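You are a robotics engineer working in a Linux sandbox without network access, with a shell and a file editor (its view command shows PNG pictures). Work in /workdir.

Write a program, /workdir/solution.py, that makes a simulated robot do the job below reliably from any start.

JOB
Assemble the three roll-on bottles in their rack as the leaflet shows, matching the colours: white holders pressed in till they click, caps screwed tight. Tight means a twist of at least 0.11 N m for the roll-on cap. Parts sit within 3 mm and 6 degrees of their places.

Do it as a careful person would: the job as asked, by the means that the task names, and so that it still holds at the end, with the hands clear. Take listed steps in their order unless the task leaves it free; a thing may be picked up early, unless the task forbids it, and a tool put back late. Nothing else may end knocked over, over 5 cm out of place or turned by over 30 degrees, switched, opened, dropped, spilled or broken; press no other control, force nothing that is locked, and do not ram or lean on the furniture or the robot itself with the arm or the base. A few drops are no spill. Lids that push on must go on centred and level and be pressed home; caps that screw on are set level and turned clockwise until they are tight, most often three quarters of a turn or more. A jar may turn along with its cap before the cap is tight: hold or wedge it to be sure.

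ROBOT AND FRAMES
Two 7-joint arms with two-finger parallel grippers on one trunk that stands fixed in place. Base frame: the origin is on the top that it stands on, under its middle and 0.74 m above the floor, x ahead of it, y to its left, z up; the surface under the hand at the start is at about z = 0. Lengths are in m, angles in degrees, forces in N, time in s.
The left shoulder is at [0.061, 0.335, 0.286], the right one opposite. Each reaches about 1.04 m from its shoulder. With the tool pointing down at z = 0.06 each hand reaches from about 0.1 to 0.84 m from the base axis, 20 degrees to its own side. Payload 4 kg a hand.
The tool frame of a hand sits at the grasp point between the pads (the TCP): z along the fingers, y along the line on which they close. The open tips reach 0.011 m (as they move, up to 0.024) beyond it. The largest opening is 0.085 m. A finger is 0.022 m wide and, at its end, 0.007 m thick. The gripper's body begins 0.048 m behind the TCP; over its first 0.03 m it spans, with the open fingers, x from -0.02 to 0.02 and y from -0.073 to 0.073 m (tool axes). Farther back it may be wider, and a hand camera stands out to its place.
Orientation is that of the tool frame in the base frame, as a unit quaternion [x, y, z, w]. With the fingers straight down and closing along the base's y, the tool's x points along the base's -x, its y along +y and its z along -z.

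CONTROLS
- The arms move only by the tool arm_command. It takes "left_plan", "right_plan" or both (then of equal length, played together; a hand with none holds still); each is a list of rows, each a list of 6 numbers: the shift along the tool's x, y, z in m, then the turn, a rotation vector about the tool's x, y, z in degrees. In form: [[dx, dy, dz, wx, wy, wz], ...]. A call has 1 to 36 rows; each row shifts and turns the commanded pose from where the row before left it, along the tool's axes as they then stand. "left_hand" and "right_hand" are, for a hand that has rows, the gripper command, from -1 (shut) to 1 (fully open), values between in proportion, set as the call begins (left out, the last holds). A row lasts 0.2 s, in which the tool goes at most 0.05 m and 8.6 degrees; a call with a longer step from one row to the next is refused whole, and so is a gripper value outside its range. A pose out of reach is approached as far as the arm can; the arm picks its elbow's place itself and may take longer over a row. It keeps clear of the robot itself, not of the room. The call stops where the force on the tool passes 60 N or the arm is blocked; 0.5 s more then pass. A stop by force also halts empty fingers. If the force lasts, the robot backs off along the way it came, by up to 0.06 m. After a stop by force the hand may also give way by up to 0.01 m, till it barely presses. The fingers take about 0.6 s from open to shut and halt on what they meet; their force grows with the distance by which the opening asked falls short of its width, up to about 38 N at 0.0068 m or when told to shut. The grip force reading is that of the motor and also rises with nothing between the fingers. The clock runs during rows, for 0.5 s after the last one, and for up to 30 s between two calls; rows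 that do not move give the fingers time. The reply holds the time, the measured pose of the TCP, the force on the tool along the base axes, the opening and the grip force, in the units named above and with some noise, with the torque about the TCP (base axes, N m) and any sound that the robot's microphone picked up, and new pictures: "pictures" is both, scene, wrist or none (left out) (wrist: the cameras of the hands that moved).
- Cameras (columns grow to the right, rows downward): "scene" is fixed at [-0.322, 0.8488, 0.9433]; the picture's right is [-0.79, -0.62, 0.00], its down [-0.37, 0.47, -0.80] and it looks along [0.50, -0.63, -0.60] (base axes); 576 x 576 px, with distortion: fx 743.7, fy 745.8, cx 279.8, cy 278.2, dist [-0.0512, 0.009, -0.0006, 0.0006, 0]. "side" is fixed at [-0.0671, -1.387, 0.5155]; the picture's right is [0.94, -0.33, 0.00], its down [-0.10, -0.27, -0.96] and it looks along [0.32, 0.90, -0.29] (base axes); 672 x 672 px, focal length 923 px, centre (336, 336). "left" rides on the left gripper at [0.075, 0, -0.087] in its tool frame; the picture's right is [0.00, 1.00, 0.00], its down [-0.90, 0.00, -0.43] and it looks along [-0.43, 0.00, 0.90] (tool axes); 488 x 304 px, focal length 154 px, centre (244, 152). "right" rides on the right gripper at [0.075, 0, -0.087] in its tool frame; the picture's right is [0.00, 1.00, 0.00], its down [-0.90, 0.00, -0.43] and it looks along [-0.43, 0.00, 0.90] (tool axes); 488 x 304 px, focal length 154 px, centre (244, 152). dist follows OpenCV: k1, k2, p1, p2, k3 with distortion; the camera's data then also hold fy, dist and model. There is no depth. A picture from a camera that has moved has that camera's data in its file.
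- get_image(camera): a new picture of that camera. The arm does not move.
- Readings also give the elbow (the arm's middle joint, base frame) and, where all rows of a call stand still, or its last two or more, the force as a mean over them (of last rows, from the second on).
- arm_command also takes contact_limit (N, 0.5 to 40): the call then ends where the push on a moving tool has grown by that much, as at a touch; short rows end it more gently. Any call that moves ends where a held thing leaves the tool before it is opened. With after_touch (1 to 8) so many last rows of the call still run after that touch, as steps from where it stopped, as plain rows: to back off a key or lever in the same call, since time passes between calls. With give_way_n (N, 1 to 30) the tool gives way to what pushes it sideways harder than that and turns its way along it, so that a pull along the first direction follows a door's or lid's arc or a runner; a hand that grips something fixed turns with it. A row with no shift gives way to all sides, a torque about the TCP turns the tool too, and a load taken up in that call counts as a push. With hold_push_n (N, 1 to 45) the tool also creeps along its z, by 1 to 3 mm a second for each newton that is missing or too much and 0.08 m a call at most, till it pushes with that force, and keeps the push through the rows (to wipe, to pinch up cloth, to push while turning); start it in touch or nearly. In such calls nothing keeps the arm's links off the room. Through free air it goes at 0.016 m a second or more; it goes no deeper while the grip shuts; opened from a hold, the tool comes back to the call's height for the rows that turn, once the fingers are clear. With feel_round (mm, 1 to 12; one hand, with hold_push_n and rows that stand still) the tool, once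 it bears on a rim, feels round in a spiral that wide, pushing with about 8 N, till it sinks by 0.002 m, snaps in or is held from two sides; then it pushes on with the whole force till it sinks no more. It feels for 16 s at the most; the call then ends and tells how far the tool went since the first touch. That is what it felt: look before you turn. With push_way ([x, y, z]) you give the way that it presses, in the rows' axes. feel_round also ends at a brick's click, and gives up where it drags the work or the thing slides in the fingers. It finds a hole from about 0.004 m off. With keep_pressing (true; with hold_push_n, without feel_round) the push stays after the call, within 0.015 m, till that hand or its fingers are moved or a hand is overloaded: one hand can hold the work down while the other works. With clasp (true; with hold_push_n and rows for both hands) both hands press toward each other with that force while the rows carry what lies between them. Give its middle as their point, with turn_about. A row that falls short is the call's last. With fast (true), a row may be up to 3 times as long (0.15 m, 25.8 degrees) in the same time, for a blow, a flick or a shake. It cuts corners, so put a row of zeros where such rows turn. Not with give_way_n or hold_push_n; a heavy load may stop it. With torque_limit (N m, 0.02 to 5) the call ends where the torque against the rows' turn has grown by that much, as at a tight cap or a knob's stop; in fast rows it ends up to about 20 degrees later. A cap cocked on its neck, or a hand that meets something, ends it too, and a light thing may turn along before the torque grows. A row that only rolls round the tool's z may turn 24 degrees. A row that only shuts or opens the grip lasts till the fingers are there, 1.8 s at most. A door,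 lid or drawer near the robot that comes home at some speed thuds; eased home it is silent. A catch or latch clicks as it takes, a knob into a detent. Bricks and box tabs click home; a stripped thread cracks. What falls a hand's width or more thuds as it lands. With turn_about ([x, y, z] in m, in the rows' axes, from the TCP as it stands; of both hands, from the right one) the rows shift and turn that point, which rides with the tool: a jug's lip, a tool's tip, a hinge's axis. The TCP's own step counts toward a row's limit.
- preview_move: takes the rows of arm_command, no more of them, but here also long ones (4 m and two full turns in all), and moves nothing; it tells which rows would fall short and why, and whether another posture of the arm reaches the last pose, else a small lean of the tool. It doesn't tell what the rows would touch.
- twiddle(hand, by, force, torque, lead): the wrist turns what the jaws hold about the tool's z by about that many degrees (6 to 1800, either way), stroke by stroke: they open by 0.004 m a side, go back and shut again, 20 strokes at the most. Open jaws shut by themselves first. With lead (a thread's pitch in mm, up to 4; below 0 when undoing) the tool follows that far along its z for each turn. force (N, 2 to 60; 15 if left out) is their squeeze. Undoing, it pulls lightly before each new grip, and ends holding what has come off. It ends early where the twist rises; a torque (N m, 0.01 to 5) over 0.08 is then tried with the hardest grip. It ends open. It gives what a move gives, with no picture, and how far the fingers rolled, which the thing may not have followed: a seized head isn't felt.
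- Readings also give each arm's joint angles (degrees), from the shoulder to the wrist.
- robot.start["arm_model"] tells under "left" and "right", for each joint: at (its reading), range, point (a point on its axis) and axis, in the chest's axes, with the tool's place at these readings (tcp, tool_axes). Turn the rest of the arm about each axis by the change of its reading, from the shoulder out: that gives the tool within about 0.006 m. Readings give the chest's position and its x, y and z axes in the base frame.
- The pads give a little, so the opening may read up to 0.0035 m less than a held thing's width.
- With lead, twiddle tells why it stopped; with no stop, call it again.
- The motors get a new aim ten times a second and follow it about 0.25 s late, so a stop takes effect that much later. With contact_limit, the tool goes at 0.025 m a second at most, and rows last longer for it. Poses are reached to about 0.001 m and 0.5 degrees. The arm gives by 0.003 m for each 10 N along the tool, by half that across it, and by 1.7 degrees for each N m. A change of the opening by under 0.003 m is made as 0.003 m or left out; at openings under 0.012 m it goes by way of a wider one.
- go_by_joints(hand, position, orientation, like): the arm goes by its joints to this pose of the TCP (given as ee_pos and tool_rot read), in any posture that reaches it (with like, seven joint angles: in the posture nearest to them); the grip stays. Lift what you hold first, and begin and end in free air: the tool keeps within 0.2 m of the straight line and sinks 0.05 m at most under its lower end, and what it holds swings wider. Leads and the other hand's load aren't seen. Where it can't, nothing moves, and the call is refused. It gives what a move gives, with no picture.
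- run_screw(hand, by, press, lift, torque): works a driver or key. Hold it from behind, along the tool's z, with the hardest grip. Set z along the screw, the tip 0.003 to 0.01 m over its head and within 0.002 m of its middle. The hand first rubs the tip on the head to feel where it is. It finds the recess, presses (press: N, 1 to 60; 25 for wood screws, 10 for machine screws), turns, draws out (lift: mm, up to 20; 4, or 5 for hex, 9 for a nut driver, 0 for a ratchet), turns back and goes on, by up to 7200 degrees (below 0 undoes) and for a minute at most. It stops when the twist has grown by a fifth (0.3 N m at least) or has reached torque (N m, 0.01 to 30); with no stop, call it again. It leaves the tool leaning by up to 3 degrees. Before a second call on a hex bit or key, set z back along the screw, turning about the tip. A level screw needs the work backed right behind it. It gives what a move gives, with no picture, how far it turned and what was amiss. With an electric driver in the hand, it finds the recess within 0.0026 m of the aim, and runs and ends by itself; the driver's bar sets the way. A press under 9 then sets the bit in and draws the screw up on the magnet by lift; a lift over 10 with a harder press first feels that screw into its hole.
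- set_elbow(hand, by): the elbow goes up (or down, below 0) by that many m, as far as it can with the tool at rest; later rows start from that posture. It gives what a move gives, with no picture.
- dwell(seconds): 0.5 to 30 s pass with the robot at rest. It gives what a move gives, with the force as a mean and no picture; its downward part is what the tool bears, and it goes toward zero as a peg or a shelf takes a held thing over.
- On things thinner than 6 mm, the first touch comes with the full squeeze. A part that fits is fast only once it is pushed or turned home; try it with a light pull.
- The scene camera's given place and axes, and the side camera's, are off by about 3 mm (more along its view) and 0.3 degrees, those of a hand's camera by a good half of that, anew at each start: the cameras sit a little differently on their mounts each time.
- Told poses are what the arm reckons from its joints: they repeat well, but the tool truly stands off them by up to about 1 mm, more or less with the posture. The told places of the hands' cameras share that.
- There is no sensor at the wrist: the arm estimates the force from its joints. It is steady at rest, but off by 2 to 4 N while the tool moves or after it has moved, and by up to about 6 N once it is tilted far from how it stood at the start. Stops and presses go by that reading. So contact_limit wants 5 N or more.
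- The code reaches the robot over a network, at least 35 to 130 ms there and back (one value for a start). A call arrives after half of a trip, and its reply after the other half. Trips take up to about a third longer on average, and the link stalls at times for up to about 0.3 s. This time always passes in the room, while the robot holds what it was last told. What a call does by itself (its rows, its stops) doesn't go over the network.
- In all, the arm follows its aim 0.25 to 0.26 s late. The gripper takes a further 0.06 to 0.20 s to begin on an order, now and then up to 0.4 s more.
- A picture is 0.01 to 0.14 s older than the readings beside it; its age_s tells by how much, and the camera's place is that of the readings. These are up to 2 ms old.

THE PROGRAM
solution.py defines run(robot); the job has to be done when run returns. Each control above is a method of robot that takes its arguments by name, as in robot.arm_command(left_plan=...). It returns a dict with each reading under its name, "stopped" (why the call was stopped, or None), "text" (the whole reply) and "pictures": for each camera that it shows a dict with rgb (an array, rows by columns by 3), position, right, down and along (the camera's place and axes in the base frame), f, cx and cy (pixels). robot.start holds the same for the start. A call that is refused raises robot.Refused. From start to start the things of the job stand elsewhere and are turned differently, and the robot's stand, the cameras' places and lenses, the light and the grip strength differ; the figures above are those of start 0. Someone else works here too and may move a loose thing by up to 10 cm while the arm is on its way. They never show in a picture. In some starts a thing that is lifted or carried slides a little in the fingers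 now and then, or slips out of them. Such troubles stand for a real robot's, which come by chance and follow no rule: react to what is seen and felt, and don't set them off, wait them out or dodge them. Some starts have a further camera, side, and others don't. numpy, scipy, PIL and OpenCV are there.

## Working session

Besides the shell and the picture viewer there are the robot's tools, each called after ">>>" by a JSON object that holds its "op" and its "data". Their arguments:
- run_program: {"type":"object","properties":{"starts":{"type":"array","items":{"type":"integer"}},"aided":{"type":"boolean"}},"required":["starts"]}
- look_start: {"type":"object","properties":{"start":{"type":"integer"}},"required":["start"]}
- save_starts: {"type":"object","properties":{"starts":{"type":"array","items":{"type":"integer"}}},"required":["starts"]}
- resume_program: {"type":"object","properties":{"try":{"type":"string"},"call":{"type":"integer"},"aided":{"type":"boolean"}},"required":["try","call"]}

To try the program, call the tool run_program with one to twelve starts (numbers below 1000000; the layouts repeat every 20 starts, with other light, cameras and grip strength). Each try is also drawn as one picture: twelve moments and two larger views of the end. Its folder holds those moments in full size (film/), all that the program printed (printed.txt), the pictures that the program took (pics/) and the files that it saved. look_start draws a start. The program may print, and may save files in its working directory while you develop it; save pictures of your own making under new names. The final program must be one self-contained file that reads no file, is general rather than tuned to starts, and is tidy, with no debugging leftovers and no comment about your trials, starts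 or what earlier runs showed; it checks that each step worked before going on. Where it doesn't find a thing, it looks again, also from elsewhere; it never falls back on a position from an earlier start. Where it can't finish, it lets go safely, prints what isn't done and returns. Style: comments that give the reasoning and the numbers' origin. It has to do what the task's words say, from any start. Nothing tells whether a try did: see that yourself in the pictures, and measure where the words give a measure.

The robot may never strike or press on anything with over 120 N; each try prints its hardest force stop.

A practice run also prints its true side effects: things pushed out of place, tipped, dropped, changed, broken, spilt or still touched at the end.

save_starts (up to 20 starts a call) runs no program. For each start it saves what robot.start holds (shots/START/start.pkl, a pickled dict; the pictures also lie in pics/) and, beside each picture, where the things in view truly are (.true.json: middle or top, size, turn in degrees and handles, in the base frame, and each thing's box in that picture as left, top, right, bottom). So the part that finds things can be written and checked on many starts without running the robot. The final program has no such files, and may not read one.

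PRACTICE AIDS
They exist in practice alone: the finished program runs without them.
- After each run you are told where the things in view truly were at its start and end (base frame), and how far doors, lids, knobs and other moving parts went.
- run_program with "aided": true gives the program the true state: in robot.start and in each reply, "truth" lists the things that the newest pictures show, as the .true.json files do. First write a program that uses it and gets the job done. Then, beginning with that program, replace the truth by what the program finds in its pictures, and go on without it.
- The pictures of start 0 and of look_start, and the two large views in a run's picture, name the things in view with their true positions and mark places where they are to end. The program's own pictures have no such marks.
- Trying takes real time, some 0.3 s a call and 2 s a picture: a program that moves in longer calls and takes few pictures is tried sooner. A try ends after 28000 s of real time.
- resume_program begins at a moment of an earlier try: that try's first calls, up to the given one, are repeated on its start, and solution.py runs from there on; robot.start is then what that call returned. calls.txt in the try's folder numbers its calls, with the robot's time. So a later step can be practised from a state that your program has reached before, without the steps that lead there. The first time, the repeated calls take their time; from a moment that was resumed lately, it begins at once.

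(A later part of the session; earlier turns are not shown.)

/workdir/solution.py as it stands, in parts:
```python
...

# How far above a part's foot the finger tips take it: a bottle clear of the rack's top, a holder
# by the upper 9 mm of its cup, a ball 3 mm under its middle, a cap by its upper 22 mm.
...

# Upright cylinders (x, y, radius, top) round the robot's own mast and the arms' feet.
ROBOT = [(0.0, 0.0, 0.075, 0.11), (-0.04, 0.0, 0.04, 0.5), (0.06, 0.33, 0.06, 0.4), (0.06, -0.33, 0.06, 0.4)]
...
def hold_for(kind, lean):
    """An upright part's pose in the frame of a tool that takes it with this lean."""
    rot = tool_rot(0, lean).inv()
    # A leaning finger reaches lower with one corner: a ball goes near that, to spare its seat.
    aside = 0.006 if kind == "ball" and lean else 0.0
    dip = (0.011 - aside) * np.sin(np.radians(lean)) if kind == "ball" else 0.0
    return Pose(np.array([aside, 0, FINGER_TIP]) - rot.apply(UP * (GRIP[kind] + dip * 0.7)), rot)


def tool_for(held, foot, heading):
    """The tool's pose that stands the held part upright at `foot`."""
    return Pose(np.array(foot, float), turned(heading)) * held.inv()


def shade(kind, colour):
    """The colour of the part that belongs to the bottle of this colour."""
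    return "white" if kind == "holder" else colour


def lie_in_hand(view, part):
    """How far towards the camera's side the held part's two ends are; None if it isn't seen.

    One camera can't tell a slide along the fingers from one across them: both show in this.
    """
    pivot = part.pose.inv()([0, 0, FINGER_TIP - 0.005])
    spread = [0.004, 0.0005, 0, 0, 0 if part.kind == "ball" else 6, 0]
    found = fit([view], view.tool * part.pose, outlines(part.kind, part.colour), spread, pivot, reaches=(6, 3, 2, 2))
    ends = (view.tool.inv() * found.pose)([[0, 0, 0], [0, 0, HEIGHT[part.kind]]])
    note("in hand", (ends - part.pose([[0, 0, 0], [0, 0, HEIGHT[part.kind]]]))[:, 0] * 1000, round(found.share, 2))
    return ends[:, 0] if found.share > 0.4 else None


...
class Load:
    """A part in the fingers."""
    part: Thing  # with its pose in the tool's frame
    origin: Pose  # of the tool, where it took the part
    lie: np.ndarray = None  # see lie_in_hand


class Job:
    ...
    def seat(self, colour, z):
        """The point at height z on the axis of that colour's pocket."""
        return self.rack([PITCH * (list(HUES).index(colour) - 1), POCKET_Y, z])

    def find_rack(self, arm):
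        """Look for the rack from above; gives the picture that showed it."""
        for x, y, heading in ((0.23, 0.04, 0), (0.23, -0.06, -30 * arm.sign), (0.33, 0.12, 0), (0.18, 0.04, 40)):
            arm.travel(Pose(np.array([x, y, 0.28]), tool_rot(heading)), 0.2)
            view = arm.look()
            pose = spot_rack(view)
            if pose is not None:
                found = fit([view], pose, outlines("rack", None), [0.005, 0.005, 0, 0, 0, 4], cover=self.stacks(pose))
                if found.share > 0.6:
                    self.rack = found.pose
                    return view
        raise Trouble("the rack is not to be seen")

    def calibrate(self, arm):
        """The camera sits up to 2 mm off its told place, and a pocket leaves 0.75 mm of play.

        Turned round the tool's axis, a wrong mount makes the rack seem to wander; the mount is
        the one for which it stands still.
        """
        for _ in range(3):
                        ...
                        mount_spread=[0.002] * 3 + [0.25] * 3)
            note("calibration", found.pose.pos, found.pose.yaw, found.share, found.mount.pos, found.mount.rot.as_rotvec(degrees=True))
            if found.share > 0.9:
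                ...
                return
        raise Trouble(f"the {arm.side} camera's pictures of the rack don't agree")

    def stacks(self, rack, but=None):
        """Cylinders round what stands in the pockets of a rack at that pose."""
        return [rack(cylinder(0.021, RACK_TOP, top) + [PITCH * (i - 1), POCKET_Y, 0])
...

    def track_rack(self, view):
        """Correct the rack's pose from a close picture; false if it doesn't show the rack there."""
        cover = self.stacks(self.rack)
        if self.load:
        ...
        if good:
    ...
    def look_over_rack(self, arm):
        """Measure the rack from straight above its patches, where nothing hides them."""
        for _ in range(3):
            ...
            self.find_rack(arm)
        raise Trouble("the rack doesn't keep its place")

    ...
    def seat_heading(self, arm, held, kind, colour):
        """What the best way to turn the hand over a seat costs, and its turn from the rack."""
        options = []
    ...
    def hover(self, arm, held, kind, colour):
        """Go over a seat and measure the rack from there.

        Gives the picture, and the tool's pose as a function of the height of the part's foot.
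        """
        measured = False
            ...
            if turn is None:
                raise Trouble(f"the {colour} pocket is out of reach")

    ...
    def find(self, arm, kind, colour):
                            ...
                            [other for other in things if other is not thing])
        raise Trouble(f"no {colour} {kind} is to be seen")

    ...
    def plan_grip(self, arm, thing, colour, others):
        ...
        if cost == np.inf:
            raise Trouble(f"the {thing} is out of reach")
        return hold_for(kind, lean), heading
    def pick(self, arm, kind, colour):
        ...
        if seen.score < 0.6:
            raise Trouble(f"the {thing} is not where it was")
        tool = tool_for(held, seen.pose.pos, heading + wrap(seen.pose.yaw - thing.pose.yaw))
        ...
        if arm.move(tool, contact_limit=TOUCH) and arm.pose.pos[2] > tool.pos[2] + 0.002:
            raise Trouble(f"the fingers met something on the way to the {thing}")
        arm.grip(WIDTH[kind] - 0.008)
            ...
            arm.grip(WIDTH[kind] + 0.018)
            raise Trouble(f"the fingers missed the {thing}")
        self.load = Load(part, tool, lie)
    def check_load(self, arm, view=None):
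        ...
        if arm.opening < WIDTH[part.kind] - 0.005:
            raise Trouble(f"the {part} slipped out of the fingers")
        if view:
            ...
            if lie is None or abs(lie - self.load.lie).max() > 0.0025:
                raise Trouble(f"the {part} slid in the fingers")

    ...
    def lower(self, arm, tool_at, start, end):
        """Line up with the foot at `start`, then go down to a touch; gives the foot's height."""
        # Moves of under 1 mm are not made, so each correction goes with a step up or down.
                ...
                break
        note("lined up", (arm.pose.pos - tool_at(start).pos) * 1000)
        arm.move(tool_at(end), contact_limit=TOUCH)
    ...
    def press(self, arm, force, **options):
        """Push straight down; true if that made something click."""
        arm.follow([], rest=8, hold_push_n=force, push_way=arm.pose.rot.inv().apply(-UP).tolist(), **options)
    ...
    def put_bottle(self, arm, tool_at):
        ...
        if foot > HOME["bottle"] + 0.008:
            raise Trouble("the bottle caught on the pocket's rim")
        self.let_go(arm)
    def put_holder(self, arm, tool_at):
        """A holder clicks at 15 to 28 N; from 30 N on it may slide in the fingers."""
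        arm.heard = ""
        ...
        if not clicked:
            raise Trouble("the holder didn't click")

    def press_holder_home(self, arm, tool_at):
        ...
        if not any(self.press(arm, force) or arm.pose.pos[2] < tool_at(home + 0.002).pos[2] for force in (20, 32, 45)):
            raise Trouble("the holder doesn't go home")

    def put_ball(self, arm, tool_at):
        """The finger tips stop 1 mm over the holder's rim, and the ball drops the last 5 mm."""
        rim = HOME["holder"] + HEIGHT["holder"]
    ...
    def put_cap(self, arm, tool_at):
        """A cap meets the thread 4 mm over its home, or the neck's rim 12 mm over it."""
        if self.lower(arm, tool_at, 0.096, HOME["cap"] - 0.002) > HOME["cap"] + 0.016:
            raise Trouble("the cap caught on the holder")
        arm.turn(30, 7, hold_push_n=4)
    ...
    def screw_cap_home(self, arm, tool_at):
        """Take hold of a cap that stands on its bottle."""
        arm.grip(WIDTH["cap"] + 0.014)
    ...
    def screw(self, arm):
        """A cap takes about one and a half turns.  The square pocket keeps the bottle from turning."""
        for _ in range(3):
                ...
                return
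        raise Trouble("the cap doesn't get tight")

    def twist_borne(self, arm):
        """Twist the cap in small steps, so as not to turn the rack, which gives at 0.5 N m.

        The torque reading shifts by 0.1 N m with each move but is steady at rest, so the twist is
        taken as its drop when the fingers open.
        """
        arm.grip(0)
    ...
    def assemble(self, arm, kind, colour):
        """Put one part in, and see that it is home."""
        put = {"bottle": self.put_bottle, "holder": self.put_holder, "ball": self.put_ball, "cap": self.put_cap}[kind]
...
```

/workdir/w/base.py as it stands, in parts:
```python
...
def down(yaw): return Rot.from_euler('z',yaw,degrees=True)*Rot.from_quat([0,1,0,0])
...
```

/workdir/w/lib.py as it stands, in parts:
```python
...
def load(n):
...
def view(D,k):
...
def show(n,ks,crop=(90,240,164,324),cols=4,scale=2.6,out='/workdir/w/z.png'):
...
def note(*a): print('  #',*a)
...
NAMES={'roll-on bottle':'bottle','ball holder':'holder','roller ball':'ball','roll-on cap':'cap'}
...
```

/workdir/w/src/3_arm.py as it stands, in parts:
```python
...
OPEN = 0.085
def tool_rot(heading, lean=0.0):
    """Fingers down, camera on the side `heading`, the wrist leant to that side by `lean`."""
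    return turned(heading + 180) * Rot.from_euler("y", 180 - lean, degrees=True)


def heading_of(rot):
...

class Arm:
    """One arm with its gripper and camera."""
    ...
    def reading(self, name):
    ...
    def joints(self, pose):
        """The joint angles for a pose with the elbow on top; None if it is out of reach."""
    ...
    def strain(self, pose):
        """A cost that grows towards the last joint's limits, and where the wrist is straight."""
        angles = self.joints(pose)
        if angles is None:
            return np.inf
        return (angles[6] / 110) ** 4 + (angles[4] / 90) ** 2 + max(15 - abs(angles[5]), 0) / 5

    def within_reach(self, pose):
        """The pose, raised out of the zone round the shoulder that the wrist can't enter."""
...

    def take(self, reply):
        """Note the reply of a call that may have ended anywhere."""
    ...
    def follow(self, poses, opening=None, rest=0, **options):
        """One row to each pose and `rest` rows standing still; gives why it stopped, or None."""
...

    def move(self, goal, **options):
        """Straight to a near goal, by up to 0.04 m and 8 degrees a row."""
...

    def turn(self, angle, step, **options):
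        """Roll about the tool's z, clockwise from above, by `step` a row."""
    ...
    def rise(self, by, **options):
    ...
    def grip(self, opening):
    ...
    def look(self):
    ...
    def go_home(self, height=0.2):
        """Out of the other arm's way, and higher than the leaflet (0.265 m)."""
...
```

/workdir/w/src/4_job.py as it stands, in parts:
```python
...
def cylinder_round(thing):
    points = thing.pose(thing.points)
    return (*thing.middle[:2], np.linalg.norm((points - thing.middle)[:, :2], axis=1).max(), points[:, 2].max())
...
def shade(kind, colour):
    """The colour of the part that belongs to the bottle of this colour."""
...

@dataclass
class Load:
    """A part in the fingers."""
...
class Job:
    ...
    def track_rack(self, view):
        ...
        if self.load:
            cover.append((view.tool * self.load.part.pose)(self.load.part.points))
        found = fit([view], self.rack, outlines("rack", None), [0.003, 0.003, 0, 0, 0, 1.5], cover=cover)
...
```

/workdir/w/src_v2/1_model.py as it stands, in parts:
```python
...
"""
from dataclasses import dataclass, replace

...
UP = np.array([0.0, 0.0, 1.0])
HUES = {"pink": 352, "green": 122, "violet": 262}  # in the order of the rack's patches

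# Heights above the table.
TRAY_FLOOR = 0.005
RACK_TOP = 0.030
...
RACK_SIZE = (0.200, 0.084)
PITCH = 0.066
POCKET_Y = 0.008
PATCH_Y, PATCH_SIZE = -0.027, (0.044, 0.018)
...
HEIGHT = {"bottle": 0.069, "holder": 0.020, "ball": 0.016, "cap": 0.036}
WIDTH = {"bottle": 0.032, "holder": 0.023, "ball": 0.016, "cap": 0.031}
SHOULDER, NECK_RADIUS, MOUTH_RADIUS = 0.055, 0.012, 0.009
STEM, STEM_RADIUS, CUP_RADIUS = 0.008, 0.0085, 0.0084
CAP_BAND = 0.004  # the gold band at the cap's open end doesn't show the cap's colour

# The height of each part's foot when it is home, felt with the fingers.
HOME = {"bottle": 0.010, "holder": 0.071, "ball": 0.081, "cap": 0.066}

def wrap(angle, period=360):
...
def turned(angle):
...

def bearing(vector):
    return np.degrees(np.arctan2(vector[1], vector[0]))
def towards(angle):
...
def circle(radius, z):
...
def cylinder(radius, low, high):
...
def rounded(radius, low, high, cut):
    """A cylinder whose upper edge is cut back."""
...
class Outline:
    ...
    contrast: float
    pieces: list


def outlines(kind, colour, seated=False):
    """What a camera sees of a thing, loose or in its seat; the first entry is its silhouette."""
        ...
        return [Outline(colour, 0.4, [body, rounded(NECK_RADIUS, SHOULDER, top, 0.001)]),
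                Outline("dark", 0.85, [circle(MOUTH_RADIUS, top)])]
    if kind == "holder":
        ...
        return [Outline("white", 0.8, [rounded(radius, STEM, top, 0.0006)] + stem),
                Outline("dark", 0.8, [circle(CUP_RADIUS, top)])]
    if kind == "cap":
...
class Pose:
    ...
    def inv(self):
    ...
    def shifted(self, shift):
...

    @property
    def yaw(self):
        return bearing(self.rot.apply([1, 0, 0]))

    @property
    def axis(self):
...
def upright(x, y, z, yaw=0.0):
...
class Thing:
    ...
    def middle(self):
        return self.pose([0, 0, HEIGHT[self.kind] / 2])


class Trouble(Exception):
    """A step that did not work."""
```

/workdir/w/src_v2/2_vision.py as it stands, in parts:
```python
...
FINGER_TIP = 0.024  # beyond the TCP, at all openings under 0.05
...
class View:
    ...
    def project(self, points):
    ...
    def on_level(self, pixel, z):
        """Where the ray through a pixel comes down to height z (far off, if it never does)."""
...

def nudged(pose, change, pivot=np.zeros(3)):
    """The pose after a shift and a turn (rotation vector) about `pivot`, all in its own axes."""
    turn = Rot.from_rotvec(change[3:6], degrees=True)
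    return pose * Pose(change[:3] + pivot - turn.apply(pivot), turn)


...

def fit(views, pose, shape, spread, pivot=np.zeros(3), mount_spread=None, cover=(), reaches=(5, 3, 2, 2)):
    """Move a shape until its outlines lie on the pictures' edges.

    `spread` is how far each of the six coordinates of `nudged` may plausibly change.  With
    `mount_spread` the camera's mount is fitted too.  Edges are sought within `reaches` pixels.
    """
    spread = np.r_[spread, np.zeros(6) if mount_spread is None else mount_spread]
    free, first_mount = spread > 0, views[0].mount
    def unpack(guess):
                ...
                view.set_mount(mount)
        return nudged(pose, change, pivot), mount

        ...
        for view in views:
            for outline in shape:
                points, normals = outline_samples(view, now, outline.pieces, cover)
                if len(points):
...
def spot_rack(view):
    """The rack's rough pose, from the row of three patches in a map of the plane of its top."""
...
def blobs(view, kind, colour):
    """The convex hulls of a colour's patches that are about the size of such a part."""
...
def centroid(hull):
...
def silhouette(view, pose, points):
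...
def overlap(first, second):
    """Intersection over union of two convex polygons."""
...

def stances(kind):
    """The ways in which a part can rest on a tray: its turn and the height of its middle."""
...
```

View /workdir/w/z.png

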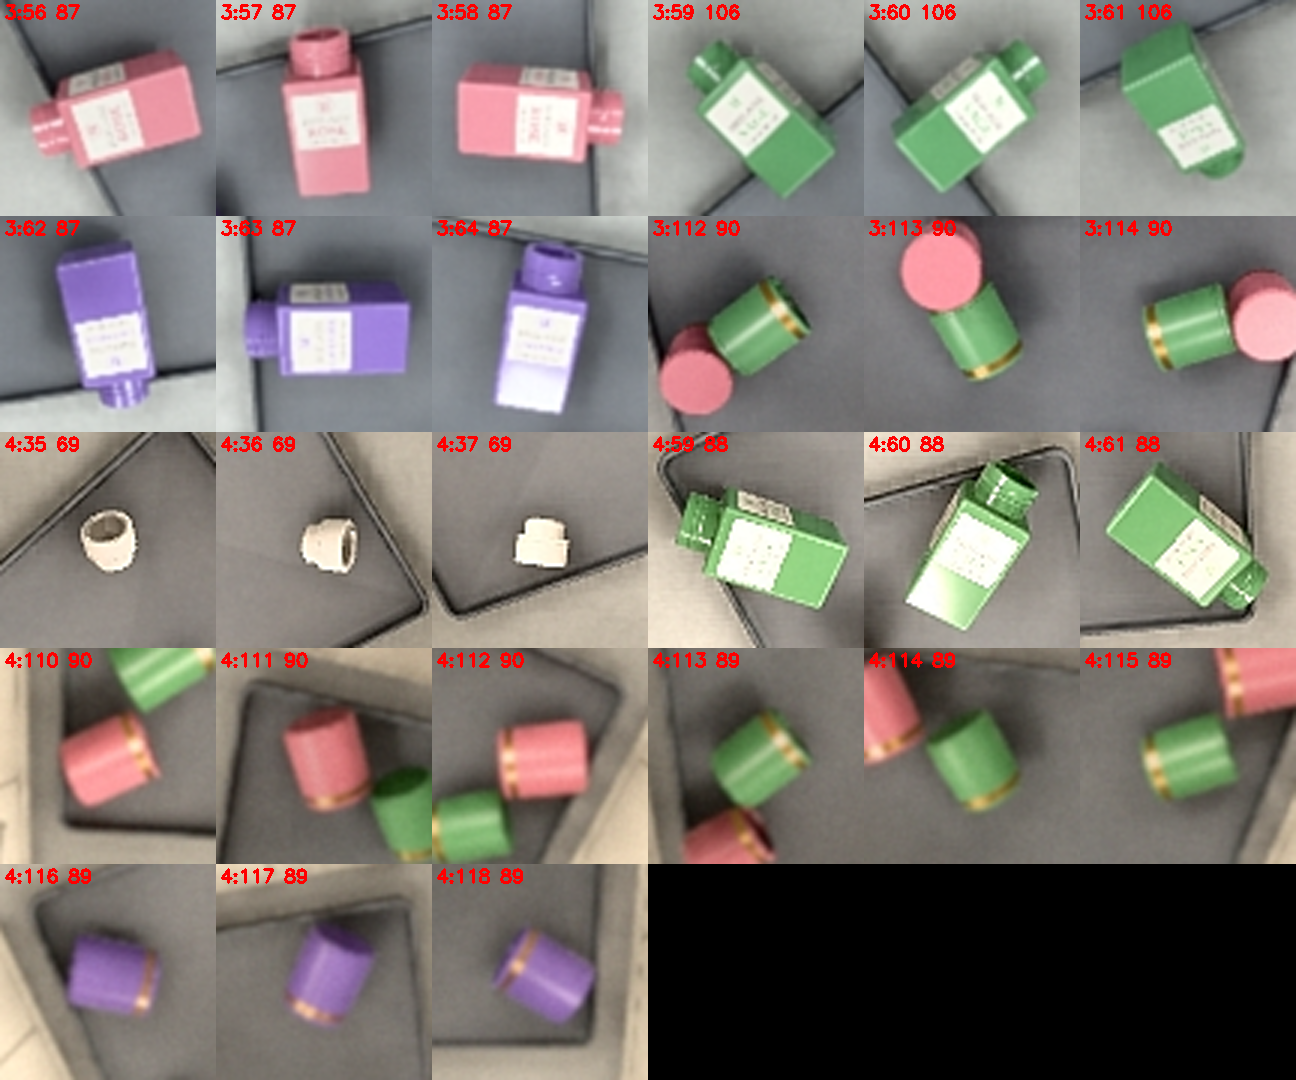

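```bash
cd /workdir/w; python3 - <<'E'
p='src/1_model.py'; s=open(p).read()
s=s.replace('''def bearing(vector):''','''def tipped(heading, tip):
    """The turn of something whose top has tipped over towards `heading` by `tip`."""
    return turned(heading) * Rot.from_euler("y", tip, degrees=True)


def bearing(vector):''')
s=s.replace('''    pieces: list

''','''    pieces: list
    hollow: bool = False  # the mouth of a part, which shows only from its upper side

''')
s=s.replace('[circle(MOUTH_RADIUS, top)])]','[circle(MOUTH_RADIUS, top)], hollow=True)]')
s=s.replace('[circle(CUP_RADIUS, top)])]','[circle(CUP_RADIUS, top)], hollow=True)]')
s=s.replace('''        return self.pose([0, 0, HEIGHT[self.kind] / 2])
''','''        return self.pose([0, 0, HEIGHT[self.kind] / 2])


def posed(kind, middle, rot):
    """The pose of a part with this middle."""
    return Pose(middle - rot.apply(UP * HEIGHT[kind] / 2), rot)


def resting_height(kind, rot):
    """How high a part's middle is over the ground that it rests on."""
    return -Thing(kind, "", posed(kind, np.zeros(3), rot)).surface[:, 2].min()
''')
s=s.replace('''    @property
    def points(self):
        """Its surface, in its own frame."""
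        return np.vstack(outlines(self.kind, self.colour)[0].pieces)
''','''    @property
    def surface(self):
        return self.pose(SURFACE[self.kind])
''')
s=s.replace('''@dataclass
class Pose:''','''SURFACE = {kind: np.vstack(outlines(kind, "")[0].pieces) for kind in HEIGHT}
SURFACE["cap"] = rounded(WIDTH["cap"] / 2, 0, HEIGHT["cap"], 0.002)


@dataclass
class Pose:''')
s=s.replace('''HUES = {"pink": 352, "green": 122, "violet": 262}  # in the order of the rack's patches
''','''HUES = {"pink": 352, "green": 122, "violet": 262}  # in the order of the rack's patches
GOLD = 38
''')
open(p,'w').write(s)

p='src/2_vision.py'; s=open(p).read()
s=s.replace('''def nudged(pose, change, pivot=np.zeros(3)):
    """The pose after a shift and a turn (rotation vector) about `pivot`, all in its own axes."""
    turn = Rot.from_rotvec(change[3:6], degrees=True)
    return pose * Pose(change[:3] + pivot - turn.apply(pivot), turn)
''','''def nudged(pose, change):
    """The pose after a shift and a turn (rotation vector) in its own axes."""
    return pose * Pose(change[:3], Rot.from_rotvec(change[3:6], degrees=True))
''')
s=s.replace("def fit(views, pose, shape, spread, pivot=np.zeros(3), mount_spread=None,","def fit(views, pose, shape, spread, frame=None, mount_spread=None,")
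s=s.replace('''    `spread` is how far each of the six coordinates of `nudged` may plausibly change.  With
    `mount_spread` the camera's mount is fitted too.  Edges are sought within `reaches` pixels.
    """
''','''    `spread` is how far it may plausibly shift along, and turn about, the axes of `frame` (or its
    own).  With `mount_spread` the camera's mount is fitted too.  Edges are sought within
    `reaches` pixels.
    """
    frame = frame or pose
    in_frame = frame.inv() * pose
''')
s=s.replace("return nudged(pose, change, pivot), mount","return nudged(frame, change) * in_frame, mount")
s=s.replace('''            for outline in shape:
                points, normals''','''            eye = now.inv()(view.camera.pos)
            for outline in shape:
                if outline.hollow and eye[2] - outline.pieces[0][0, 2] < 0.3 * np.linalg.norm(eye):
                    continue
                points, normals''')
i=s.index('def stances(kind)')
s=s[:i]+'''def stances(kind, fallen):
    """The ways in which a part can rest, as lists of its turns."""
    yaws = range(0, 90, 10) if kind == "bottle" else [0]
    standing = [[turned(yaw) for yaw in yaws]]
    if not fallen or kind == "ball":
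        return standing
    lying = [tipped(heading, LYING[kind]) for heading in range(0, 360, 20)]
    return standing + [[tipped(yaw, 180) for yaw in yaws], lying]


def spot(view, kind, colour, fallen, ground):
    """For each blob of the colour that could be such a part, the poses that explain it best."""
    found = []
    choices = [[(rot, resting_height(kind, rot)) for rot in stance] for stance in stances(kind, fallen)]
    for blob in blobs(view, kind, colour):
        aim = centroid(blob)
        level = ground(view.on_level(aim, RACK_TOP + WIDTH[kind] / 2))
        for choice in choices:
            guesses = []
            for rot, height in choice:
                middle = view.on_level(aim, level + height)
                pose = posed(kind, middle, rot)
                pose = pose.shifted(middle - view.on_level(centroid(silhouette(view, pose, SURFACE[kind])), middle[2]))
                guesses.append(Thing(kind, colour, pose, overlap(silhouette(view, pose, SURFACE[kind]), blob)))
                if guesses[-1].score < 0.15:
                    break
            best = max(guesses, key=lambda thing: thing.score)
            if best.score > 0.45:
                found.append(best)
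                if abs(best.pose.tilt - 90) < 45:  # a blob hardly tells one end from the other
                    found.append(replace(best, pose=posed(kind, best.middle, turned(180) * best.pose.rot)))
    return found


def distinct(things, alike=False):
    """Of several things at one place (and `alike` in kind and stance), the one with the best score."""
    kept = []
    for thing in sorted(things, key=lambda thing: -thing.score):
        rivals = [other for other in kept
                  if not alike or other.kind == thing.kind and other.pose.axis @ thing.pose.axis > 0.8]
        if all(np.linalg.norm(thing.middle - other.middle) > 0.014 for other in rivals):
            kept.append(thing)
    return kept


def refine(views, thing, rise=0.0, tilt=0.0):
    """The part's exact pose; its height and tilt are fitted too if they may be off by so much."""
    yaw = 10 if thing.kind == "bottle" or abs(thing.pose.tilt - 90) < 45 else 0
    tilt = 0 if thing.kind == "ball" else tilt
    found = fit(views, thing.pose, outlines(thing.kind, thing.colour), [0.005, 0.005, rise, tilt, tilt, yaw],
                frame=Pose(thing.middle, Rot.identity()))
    return replace(thing, pose=found.pose, score=found.share)


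def gilding(view, cap):
    """How much more golden than its own colour a cap is at its band, on the camera's side."""
    ring = circle(WIDTH["cap"] / 2, CAP_BAND - 0.001)
    eye = cap.pose.inv()(view.camera.pos)[:2]
    pixels = view.project(cap.pose(ring[ring[:, :2] @ eye > 0.5 * WIDTH["cap"] / 2 * np.linalg.norm(eye)]))
    hue = HUES[cap.colour]
    off_hue = (view.chroma * np.exp(-1j * np.radians(hue))).imag * np.sign(wrap(GOLD - hue))
    return map_coordinates(off_hue, pixels.T[::-1], order=1, mode="nearest").mean()


def identify(views, sorts, fallen, ground):
    """The parts of these sorts (kind, colour) that all the pictures bear out, the best first.

    Real parts show 0.7 and more of their outline, drawings and labels under 0.5.
    """
    spotted = [thing for view in views for sort in sorts for thing in spot(view, *sort, fallen, ground)]
    found = [refine(views, thing, rise=0.008, tilt=8 * fallen) for thing in distinct(spotted, alike=True)]
    note("all", [(str(t), (t.middle * 1000).round().tolist(), round(t.pose.tilt), round(bearing(t.pose.axis)), round(t.score, 2), [round(gilding(v, t)) for v in views] if t.kind == "cap" else "") for t in found if t.score > 0.4])
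    return [thing for thing in distinct(found) if thing.score > 0.55]


'''
open(p,'w').write(s)
p='src/1_model.py'; s=open(p).read()
s=s.replace('''
# The height of each part's foot''','''LYING = {"bottle": 90, "holder": 70, "cap": 90}  # a fallen part's tilt; a holder rests on stem and cup

# The height of each part's foot''')
open(p,'w').write(s)
p='src/4_job.py'; s=open(p).read()
s=s.replace("points = thing.pose(thing.points)","points = thing.surface")
s=s.replace("cover.append((view.tool * self.load.part.pose)(self.load.part.points))","cover.append(view.tool(self.load.part.surface))")
open(p,'w').write(s)
E
cat > t9.py <<'E'
from lib import *
import re,time,lib
def groups(r):
    out=[]
    for l in open(f'/workdir/runs/{r}/printed.txt'):
        if '# closeups' in l: out.append([eval(l.split('closeups')[1])])
        m=re.search(r'\[view (\d+)',l)
        if m and out and len(out[-1])<4: out[-1].append(int(m.group(1)))
    return out
ALL=[]
def nt(tag,L): ALL[:]=L
lib.note=nt
for n in ((17,3),(17,4)):
    D=load(n)
    for g in groups('%03d_start%d'%n):
        t=g[0]; kind=NAMES[t['name']]
        sorts={(kind,shade(kind,c)) for c in HUES}
        t0=time.time()
        th=identify([view(D,g[1]),view(D,g[3])],sorts,True,lambda p:TRAY_FLOOR)
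        print(kind,t['centre'],t['tilt'],t['yaw'],round(time.time()-t0,1),'s')
        for a in sorted(ALL,key=lambda a:-a[4]):
            if np.linalg.norm(np.array(a[1])/1000-t['centre'])<.02: print('     ',a)
E
python3 t9.py
```

```text
holder [0.278, 0.377, 0.015] 0 -76.0 5.0 s
      ('white holder', [277.0, 378.0, 16.0], 6, -60, 0.92, '')
      ('white holder', [278.0, 378.0, 24.0], 177, 140, 0.86, '')
      ('white holder', [279.0, 381.0, 18.0], 33, -118, 0.72, '')
      ('white holder', [278.0, 378.0, 22.0], 79, -169, 0.68, '')
      ('white holder', [277.0, 378.0, 24.0], 73, 19, 0.67, '')
      ('white holder', [277.0, 378.0, 18.0], 89, -63, 0.67, '')
      ('white holder', [278.0, 377.0, 25.0], 63, 120, 0.55, '')
      ('white holder', [277.0, 377.0, 23.0], 78, 61, 0.47, '')
holder [0.295, 0.307, 0.015] 0 -76.0 6.4 s
      ('white holder', [295.0, 308.0, 15.0], 4, -72, 0.92, '')
      ('white holder', [295.0, 308.0, 24.0], 178, 112, 0.86, '')
      ('white holder', [295.0, 308.0, 23.0], 79, 167, 0.69, '')
      ('white holder', [295.0, 308.0, 24.0], 74, -12, 0.68, '')
      ('white holder', [295.0, 310.0, 24.0], 84, -96, 0.61, '')
      ('white holder', [296.0, 307.0, 22.0], 53, 116, 0.6, '')
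      ('white holder', [294.0, 309.0, 20.0], 79, 15, 0.58, '')
      ('white holder', [295.0, 307.0, 23.0], 72, 81, 0.51, '')
      ('white holder', [298.0, 309.0, 19.0], 57, -169, 0.5, '')
      ('white holder', [294.0, 309.0, 22.0], 83, -56, 0.5, '')
holder [0.321, 0.236, 0.015] 0 -135.0 4.0 s
      ('white holder', [321.0, 237.0, 15.0], 3, -129, 0.87, '')
      ('white holder', [321.0, 236.0, 24.0], 179, 51, 0.85, '')
      ('white holder', [321.0, 236.0, 23.0], 81, 163, 0.69, '')
      ('white holder', [321.0, 237.0, 24.0], 71, -30, 0.66, '')
      ('white holder', [321.0, 236.0, 24.0], 77, -8, 0.66, '')
      ('white holder', [321.0, 235.0, 21.0], 49, 92, 0.61, '')
      ('white holder', [320.0, 234.0, 24.0], 84, 63, 0.59, '')
      ('white holder', [320.0, 237.0, 23.0], 80, -72, 0.53, '')
      ('white holder', [323.0, 235.0, 22.0], 63, 146, 0.48, '')
      ('white holder', [321.0, 237.0, 24.0], 72, -115, 0.47, '')
bottle [0.47, 0.327, 0.022] 87 -84.0 1.4 s
      ('pink bottle', [470.0, 327.0, 23.0], 87, 6, 0.98, '')
      ('pink bottle', [469.0, 327.0, 24.0], 94, -174, 0.61, '')
bottle [0.444, 0.194, 0.021] 106 104.0 0.8 s
      ('green bottle', [444.0, 194.0, 21.0], 105, -73, 0.83, '')
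      ('green bottle', [443.0, 195.0, 23.0], 86, 109, 0.45, '')
bottle [0.391, 0.417, 0.022] 87 -75.0 1.4 s
      ('violet bottle', [390.0, 418.0, 22.0], 90, 105, 0.88, '')
      ('violet bottle', [394.0, 404.0, 14.0], 172, -64, 0.61, '')
      ('violet bottle', [391.0, 417.0, 19.0], 87, -75, 0.59, '')
      ('violet bottle', [389.0, 421.0, 28.0], 6, 120, 0.5, '')
      ('violet bottle', [393.0, 408.0, 28.0], 13, 112, 0.43, '')
ball [0.221, -0.417, 0.013] 88 -94.0 0.4 s
      ('pink ball', [221.0, -417.0, 14.0], 0, 0, 1.0, '')
ball [0.218, -0.269, 0.013] 34 -94.0 0.6 s
      ('green ball', [219.0, -269.0, 13.0], 0, 0, 1.0, '')
ball [0.241, -0.343, 0.013] 83 -91.0 0.5 s
      ('violet ball', [241.0, -343.0, 14.0], 0, 0, 1.0, '')
cap [0.418, -0.316, 0.023] 0 -94.0 2.0 s
      ('pink cap', [418.0, -315.0, 27.0], 177, 92, 0.86, [-1, -4])
      ('pink cap', [418.0, -315.0, 25.0], 3, -88, 0.86, [11, -2])
      ('pink cap', [420.0, -317.0, 25.0], 89, 106, 0.65, [0, -4])
      ('pink cap', [419.0, -314.0, 25.0], 92, -79, 0.59, [-5, -3])
cap [0.388, -0.329, 0.02] 90 -62.0 1.9 s
      ('green cap', [387.0, -330.0, 21.0], 97, 28, 0.87, [53, 59])
      ('green cap', [391.0, -328.0, 20.0], 89, -152, 0.77, [27, 28])
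      ('green cap', [391.0, -328.0, 33.0], 97, 117, 0.61, [-1, -8])
      ('green cap', [390.0, -327.0, 33.0], 93, -63, 0.6, [-8, -3])
      ('green cap', [390.0, -328.0, 19.0], 8, -59, 0.5, [21, -6])
      ('green cap', [390.0, -328.0, 21.0], 173, 120, 0.49, [13, -3])
cap [0.371, -0.426, 0.023] 0 -97.0 2.7 s
      ('violet cap', [372.0, -426.0, 26.0], 179, 55, 1.0, [-4, -4])
      ('violet cap', [372.0, -426.0, 24.0], 1, -125, 1.0, [-1, -2])
      ('violet cap', [373.0, -425.0, 23.0], 88, -104, 0.66, [-6, -4])
      ('violet cap', [372.0, -427.0, 23.0], 86, 76, 0.63, [-3, -6])
holder [0.295, 0.419, 0.015] 0 -75.0 4.8 s
      ('white holder', [295.0, 420.0, 16.0], 2, -59, 0.9, '')
      ('white holder', [295.0, 420.0, 24.0], 179, 167, 0.88, '')
      ('white holder', [295.0, 420.0, 22.0], 82, -165, 0.65, '')
      ('white holder', [295.0, 420.0, 19.0], 86, -58, 0.58, '')
      ('white holder', [295.0, 421.0, 21.0], 73, 22, 0.58, '')
      ('white holder', [296.0, 419.0, 23.0], 73, 124, 0.55, '')
      ('white holder', [297.0, 419.0, 23.0], 60, 151, 0.55, '')
      ('white holder', [293.0, 420.0, 22.0], 68, -19, 0.48, '')
holder [0.322, 0.348, 0.015] 0 -59.0 6.0 s
      ('white holder', [322.0, 348.0, 15.0], 1, 118, 0.94, '')
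      ('white holder', [322.0, 349.0, 23.0], 179, 178, 0.91, '')
      ('white holder', [321.0, 349.0, 20.0], 89, -39, 0.68, '')
      ('white holder', [323.0, 348.0, 22.0], 53, 127, 0.65, '')
      ('white holder', [321.0, 349.0, 21.0], 85, 36, 0.65, '')
      ('white holder', [322.0, 348.0, 19.0], 85, 96, 0.64, '')
      ('white holder', [322.0, 349.0, 18.0], 87, -74, 0.6, '')
      ('white holder', [323.0, 349.0, 22.0], 66, -134, 0.46, '')
holder [0.32, 0.254, 0.016] 69 47.0 4.2 s
      ('white holder', [320.0, 254.0, 17.0], 65, -103, 0.99, '')
      ('white holder', [320.0, 253.0, 18.0], 167, -86, 0.79, '')
      ('white holder', [320.0, 252.0, 13.0], 76, 160, 0.62, '')
      ('white holder', [320.0, 252.0, 11.0], 70, -17, 0.6, '')
      ('white holder', [319.0, 252.0, 11.0], 4, 45, 0.51, '')
      ('white holder', [319.0, 250.0, 17.0], 70, 80, 0.49, '')
bottle [0.424, 0.404, 0.04] 0 -76.0 1.6 s
      ('pink bottle', [425.0, 404.0, 26.0], 179, -31, 0.9, '')
      ('pink bottle', [425.0, 404.0, 39.0], 0, 180, 0.9, '')
      ('pink bottle', [422.0, 419.0, 37.0], 101, 102, 0.55, '')
      ('pink bottle', [429.0, 390.0, 37.0], 89, -76, 0.51, '')
bottle [0.498, 0.329, 0.022] 88 -120.0 1.0 s
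      ('green bottle', [499.0, 329.0, 22.0], 87, -30, 0.89, '')
bottle [0.405, 0.472, 0.04] 0 -75.0 1.8 s
      ('violet bottle', [405.0, 472.0, 40.0], 0, -160, 0.94, '')
      ('violet bottle', [405.0, 472.0, 25.0], 179, -12, 0.83, '')
      ('violet bottle', [410.0, 458.0, 37.0], 102, -73, 0.5, '')
      ('violet bottle', [402.0, 486.0, 37.0], 101, 105, 0.49, '')
      ('violet bottle', [402.0, 482.0, 44.0], 94, -71, 0.4, '')
ball [0.227, -0.392, 0.013] 36 -87.0 0.3 s
      ('pink ball', [227.0, -391.0, 15.0], 0, 0, 1.0, '')
ball [0.225, -0.245, 0.013] 51 -95.0 0.4 s
      ('green ball', [225.0, -245.0, 13.0], 0, 0, 1.0, '')
ball [0.226, -0.319, 0.013] 106 -91.0 0.5 s
      ('violet ball', [225.0, -319.0, 13.0], 0, 0, 1.0, '')
cap [0.423, -0.245, 0.02] 90 -60.0 1.6 s
      ('pink cap', [425.0, -244.0, 21.0], 75, -150, 0.8, [0, 0])
      ('pink cap', [425.0, -244.0, 22.0], 86, 31, 0.76, [30, 24])
      ('pink cap', [422.0, -245.0, 23.0], 105, 21, 0.69, [12, 13])
      ('pink cap', [425.0, -244.0, 23.0], 73, -160, 0.68, [1, 1])
      ('pink cap', [429.0, -243.0, 15.0], 6, 155, 0.57, [4, -1])
      ('pink cap', [429.0, -243.0, 17.0], 176, -9, 0.55, [1, -4])
cap [0.405, -0.291, 0.02] 89 -55.0 1.9 s
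      ('green cap', [407.0, -289.0, 20.0], 85, -145, 0.76, [6, 1])
      ('green cap', [405.0, -290.0, 21.0], 93, 36, 0.75, [45, 45])
      ('green cap', [408.0, -289.0, 28.0], 108, -56, 0.57, [3, -4])
      ('green cap', [408.0, -290.0, 19.0], 10, -48, 0.56, [29, 1])
      ('green cap', [408.0, -290.0, 21.0], 169, 131, 0.54, [9, -5])
      ('green cap', [406.0, -287.0, 26.0], 108, 124, 0.52, [1, -2])
cap [0.42, -0.396, 0.02] 89 -126.0 2.2 s
      ('violet cap', [421.0, -397.0, 21.0], 90, -32, 0.78, [28, 26])
      ('violet cap', [424.0, -399.0, 21.0], 92, 148, 0.77, [-1, -3])
      ('violet cap', [423.0, -398.0, 21.0], 175, -103, 0.53, [-4, 4])
      ('violet cap', [423.0, -398.0, 19.0], 5, 74, 0.53, [0, 11])
```

```bash
cd /workdir/w; python3 - <<'E'
p='src/2_vision.py'; s=open(p).read()
s=s.replace("level = ground(view.on_level(aim, RACK_TOP + WIDTH[kind] / 2))","level = ground(view.on_level(aim, RACK_TOP + WIDTH[kind] / 2))[0]")
i=s.index('def identify(')
s=s[:i]+'''def settled(views, thing, ground):
    """The part on the nearest level of the ground, scored for how well it rests there."""
    gap = min((level - thing.surface[:, 2].min() for level in ground(thing.middle)), key=abs)
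    score = thing.score - max(abs(gap) - 0.003, 0) / 0.02  # two pictures give a height to 3 mm
    if thing.kind == "cap":  # its outline is alike both ways round; the band reads 25 and more
        score += 0.2 * np.clip(np.mean([gilding(view, thing) for view in views]) / 25, 0, 1)
    return replace(thing, pose=thing.pose.shifted(UP * gap), score=score)


def identify(views, sorts, fallen, ground):
    """The parts of these sorts (kind, colour) that all the pictures bear out, the best first.

    `ground` gives the heights that a thing at some place may rest on, the likeliest first.
    Real parts show 0.7 and more of their outline, drawings and labels under 0.5.
    """
    spotted = [thing for view in views for sort in sorts for thing in spot(view, *sort, fallen, ground)]
    found = [settled(views, refine(views, thing, rise=0.008, tilt=8 * fallen), ground)
             for thing in distinct(spotted, alike=True)]
    note("all", [(str(t), (t.middle * 1000).round().tolist(), round(t.pose.tilt), round(bearing(t.pose.axis)), round(t.score, 2)) for t in found if t.score > 0.5])
    return [thing for thing in distinct(found) if thing.score > 0.55]


'''
s=s.replace('''    eye = cap.pose.inv()(view.camera.pos)[:2]
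    pixels = view.project(cap.pose(ring[ring[:, :2] @ eye > 0.5 * WIDTH["cap"] / 2 * np.linalg.norm(eye)]))
''','''    nearest = np.argsort(ring @ cap.pose.inv()(view.camera.pos))[-len(ring) // 3:]
    pixels = view.project(cap.pose(ring[nearest]))
''')
open(p,'w').write(s)

p='src/3_arm.py'; s=open(p).read()
s=s.replace('''    return turned(heading + 180) * Rot.from_euler("y", 180 - lean, degrees=True)
''','''    return tipped(heading + 180, 180 - lean)
''')
s=s.replace('''class Arm:''','''def tip_towards(heading, axis):
    """By how much an axis has tipped from the vertical towards `heading`."""
    return np.degrees(np.arctan2(axis @ towards(heading), axis[2]))


class Arm:''')
s=s.replace('''        angles = self.joints(pose)
        if angles is None:
            return np.inf
''','''        angles, before = self.joints(pose), self.joints(self.above(pose, 0.19)[-1])
        if angles is None or before is None or abs(angles - before).max() > 100:
            return np.inf
''')
s=s.replace('''    def take(self, reply):''','''    def above(self, pose, height):
        """The way from a pose straight up to `height`, and there to a lean of 20 degrees at most."""
        raised = pose.shifted(UP * max(height - pose.pos[2], 0))
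        heading = heading_of(pose.rot)
        lean = np.clip(tip_towards(heading, -pose.axis), -20, 20)
        return [self.within_reach(raised), self.within_reach(Pose(raised.pos, tool_rot(heading, lean)))]

    def take(self, reply):''')
a=s.index('    def move(self'); b=s.index('    def turn(self')
s=s[:a]+'''    def move(self, *goals, **options):
        """Straight to near goals, by up to 0.04 m and 8 degrees a row."""
        poses = []
        for start, goal in zip((self.aim,) + goals, goals):
            shift, turn = goal.pos - start.pos, (start.rot.inv() * goal.rot).as_rotvec()
            count = int(max(np.linalg.norm(shift) / 0.04, np.degrees(np.linalg.norm(turn)) / 8)) + 1
            poses += [Pose(start.pos + shift * share, start.rot * Rot.from_rotvec(turn * share))
                      for share in np.arange(1, count + 1) / count]
        return self.follow(poses, **options)

    def travel(self, goal, height, opening=None):
        """Up to `height`, across, and down to the goal, through free air.

        The way across is gone by the joints: steered by rows, the first and third joints wind
        up against each other until one is at its limit.
        """
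        stopped, way_down = None, [goal]
        if np.linalg.norm((goal.pos - self.aim.pos)[:2]) > 0.01 or (self.aim.rot.inv() * goal.rot).magnitude() > 0.1:
            raised, over = self.above(goal, height)
            like, way_down = self.joints(over), [raised, goal]
            if like is None:
                raise Trouble(f"the {self.side} arm doesn't reach the place")
            if self.aim.pos[2] < height - 0.002 or self.aim.tilt < 155:
                stopped = self.move(*self.above(self.aim, height))
            stopped = stopped or self.take(self.robot.go_by_joints(
                hand=self.side, position=over.pos.tolist(), orientation=over.rot.as_quat().tolist(),
                like=like.tolist()))["stopped"]
        stopped = stopped or self.move(*way_down, opening=opening, rest=2)
        if stopped or np.linalg.norm(self.pose.pos - goal.pos) > 0.005:
            raise Trouble(f"the {self.side} arm didn't get there ({stopped or 'out of reach'})")

'''+s[b:]
open(p,'w').write(s)
E
cat > src/4_job.py <<'E'
# ---------------------------------------------------------------------------------- gripping

# How far above a part's foot the finger tips take it: a bottle clear of the rack's top, a holder
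# by the upper 9 mm of its cup, a ball 3 mm under its middle, a cap by its upper 22 mm.
GRIP = {"bottle": 0.035, "holder": 0.011, "ball": 0.0052, "cap": 0.014}
FINGER_WIDTH = 0.022
ROOM = 0.018  # by how much the fingers open wider than a part to go round it
LEANS = (0, 5, 8, 11, 14, 17, 20)  # near the shoulder the wrist has to lean away from it
# Between these leans lies a quarter turn of a part.  Beyond them the camera, on one side, and
# the fingers' links, on the other, come within 0.01 m of the ground.
TURNING_LEANS = (35, 20, 0, -20, -35, -55)

# Upright cylinders (x, y, radius, top) round the robot's own mast and the arms' feet.
ROBOT = [(0.0, 0.0, 0.075, 0.11), (-0.04, 0.0, 0.04, 0.5), (0.06, 0.33, 0.06, 0.4), (0.06, -0.33, 0.06, 0.4)]


def cylinders_round(thing):
    """Two upright cylinders that cover a part, standing or lying."""
    radius = WIDTH[thing.kind] * (0.65 if thing.kind == "bottle" else 0.5)
    return [(*thing.pose(UP * HEIGHT[thing.kind] * share)[:2], radius, thing.surface[:, 2].max())
            for share in (0.25, 0.75)]


def clearance(balls, obstacles):
    """The least gap between balls (x, y, z, radius) and upright cylinders."""
    cylinders = np.array(obstacles)
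    beside = np.linalg.norm(balls[:, None, :2] - cylinders[:, :2], axis=2) - cylinders[:, 2]
    above = balls[:, 2:3] - cylinders[:, 3]
    gaps = np.where(np.minimum(beside, above) > 0, np.hypot(beside, above), np.maximum(beside, above))
    return (gaps - balls[:, 3:]).min()


def hindrance(arm, tool, opening, obstacles):
    """What it costs to bring the hand to a pose: the strain on the arm, and nearness to things."""
    half = opening / 2
    camera_and_wrist = [[0.075, 0, -0.087, 0.03]] + [[0, 0, -back, 0.048] for back in (0.11, 0.18, 0.25, 0.31)]
    fingers = [ball for side in (-1, 1) for ball in (
        [0, side * (half + 0.002), 0.015, 0.011], [0, side * (half + 0.01), -0.015, 0.015],
        [0, side * 0.05, -0.06, 0.025])]
    balls = np.array(camera_and_wrist + fingers)
    gap = clearance(np.c_[tool(balls[:, :3]), balls[:, 3]], obstacles)
    return arm.strain(tool) + 800 * max(0.012 - gap, 0) + 3000 * max(-gap, 0)


def hold_for(kind, lean):
    """An upright part's pose in the frame of a tool that takes it with this lean."""
    rot = tool_rot(0, lean).inv()
    # A leaning finger reaches lower with one corner: a ball goes near that, to spare its seat.
    aside = 0.006 if kind == "ball" and lean else 0.0
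    dip = (FINGER_WIDTH / 2 - aside) * np.sin(np.radians(lean)) if kind == "ball" else 0.0
    return Pose(np.array([aside, 0, FINGER_TIP]) - rot.apply(UP * (GRIP[kind] + dip * 0.7)), rot)


def turning_hold(kind, lean, tips):
    """The hold for taking a part with this lean at the first of two tips and leaving it at the second.

    The finger tips go 4 mm past the part's middle, if their corners then stay 2 mm off the ground.
    """
    ups = [tipped(0, -tip).apply(UP) for tip in tips]
    heights = [max(FINGER_WIDTH / 2 * abs(np.sin(np.radians(lean + tip - tips[0]))) + 0.002
                   - resting_height(kind, tipped(0, tip)), -0.004) for tip in tips]
    point = UP * HEIGHT[kind] / 2 + np.linalg.pinv(ups, rcond=0.3) @ heights
    rot = tool_rot(0, lean - tips[0])
    return Pose(point - rot.apply(UP * FINGER_TIP), rot).inv()


def tool_for(held, foot, heading):
    """The tool's pose that stands the held part upright at `foot`."""
    return Pose(np.array(foot, float), turned(heading)) * held.inv()


def sides(thing):
    """The headings from which the fingers can take a part by its width."""
    if 10 < thing.pose.tilt < 170:
        return bearing(thing.pose.axis) + np.array([0, 180])
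    return thing.pose.yaw + np.arange(0, 360, 90 if thing.kind == "bottle" else 15)


def lie_in_hand(view, part):
    """How far towards the camera's side the held part's two ends are; None if it isn't seen.

    One camera can't tell a slide along the fingers from one across them: both show in this.
    """
    pads = view.tool * Pose(UP * (FINGER_TIP - 0.005), part.pose.rot)
    spread = [0.004, 0.0005, 0, 0, 0 if part.kind == "ball" else 6, 0]
    found = fit([view], view.tool * part.pose, outlines(part.kind, part.colour), spread, pads, reaches=(6, 3, 2, 2))
    ends = (view.tool.inv() * found.pose)([[0, 0, 0], [0, 0, HEIGHT[part.kind]]])
    note("in hand", (ends - part.pose([[0, 0, 0], [0, 0, HEIGHT[part.kind]]]))[:, 0] * 1000, round(found.share, 2))
    return ends[:, 0] if found.share > 0.35 else None


@dataclass
class Load:
    """A part in the fingers."""
    part: Thing  # with its pose in the tool's frame
    origin: Pose  # of the tool, where it took the part
    lie: np.ndarray = None  # see lie_in_hand


# ---------------------------------------------------------------------------------- the job

CLEAR = 0.118  # a capped bottle in the rack is 0.102 high
TOUCH = 7  # N; the force reading is off by up to 4 N in motion
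TIGHT = 0.16  # N m: the 0.11 asked for, and a margin for the reading
LEAD = 2.5  # mm that a cap sinks in a turn
TRIES = 7
# Where the hand looks for parts (y to the arm's own side): over its tray, then all round that.
LOOKOUTS = ((0.35, 0.36), (0.27, 0.08), (0.45, 0.17), (0.27, 0.55), (0.48, 0.45), (0.24, -0.1))


def shade(kind, colour):
    """The colour of the part that belongs to the bottle of this colour."""
    return "white" if kind == "holder" else colour


class Job:
    def __init__(self, robot):
        self.robot = robot
        self.left, self.right = Arm(robot, "left"), Arm(robot, "right")
        # Bottles and holders are on the left tray, balls and caps on the right one.
        self.kinds = {self.left: ("bottle", "holder"), self.right: ("ball", "cap")}
        self.to_do = [(kind, colour) for kind in HEIGHT for colour in HUES]
        self.rack = None
        self.tops = dict.fromkeys(HUES, RACK_TOP)  # how high each pocket is built up
        self.load = None
        self.fallen = False  # whether parts may have fallen over
        self.flat_places = []  # where parts stood on the trays
        self.failed_headings = []  # from which the fingers didn't get the present part
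        self.leaflet = None  # the x of its foot

    # -- the rack

    def seat(self, colour, z):
        """The point at height z on the axis of that colour's pocket."""
        return self.rack([PITCH * (list(HUES).index(colour) - 1), POCKET_Y, z])

    def stacks(self, rack, but=None):
        """Cylinders round what stands in the pockets of a rack at that pose."""
        return [rack(cylinder(0.021, RACK_TOP, top) + [PITCH * (i - 1), POCKET_Y, 0])
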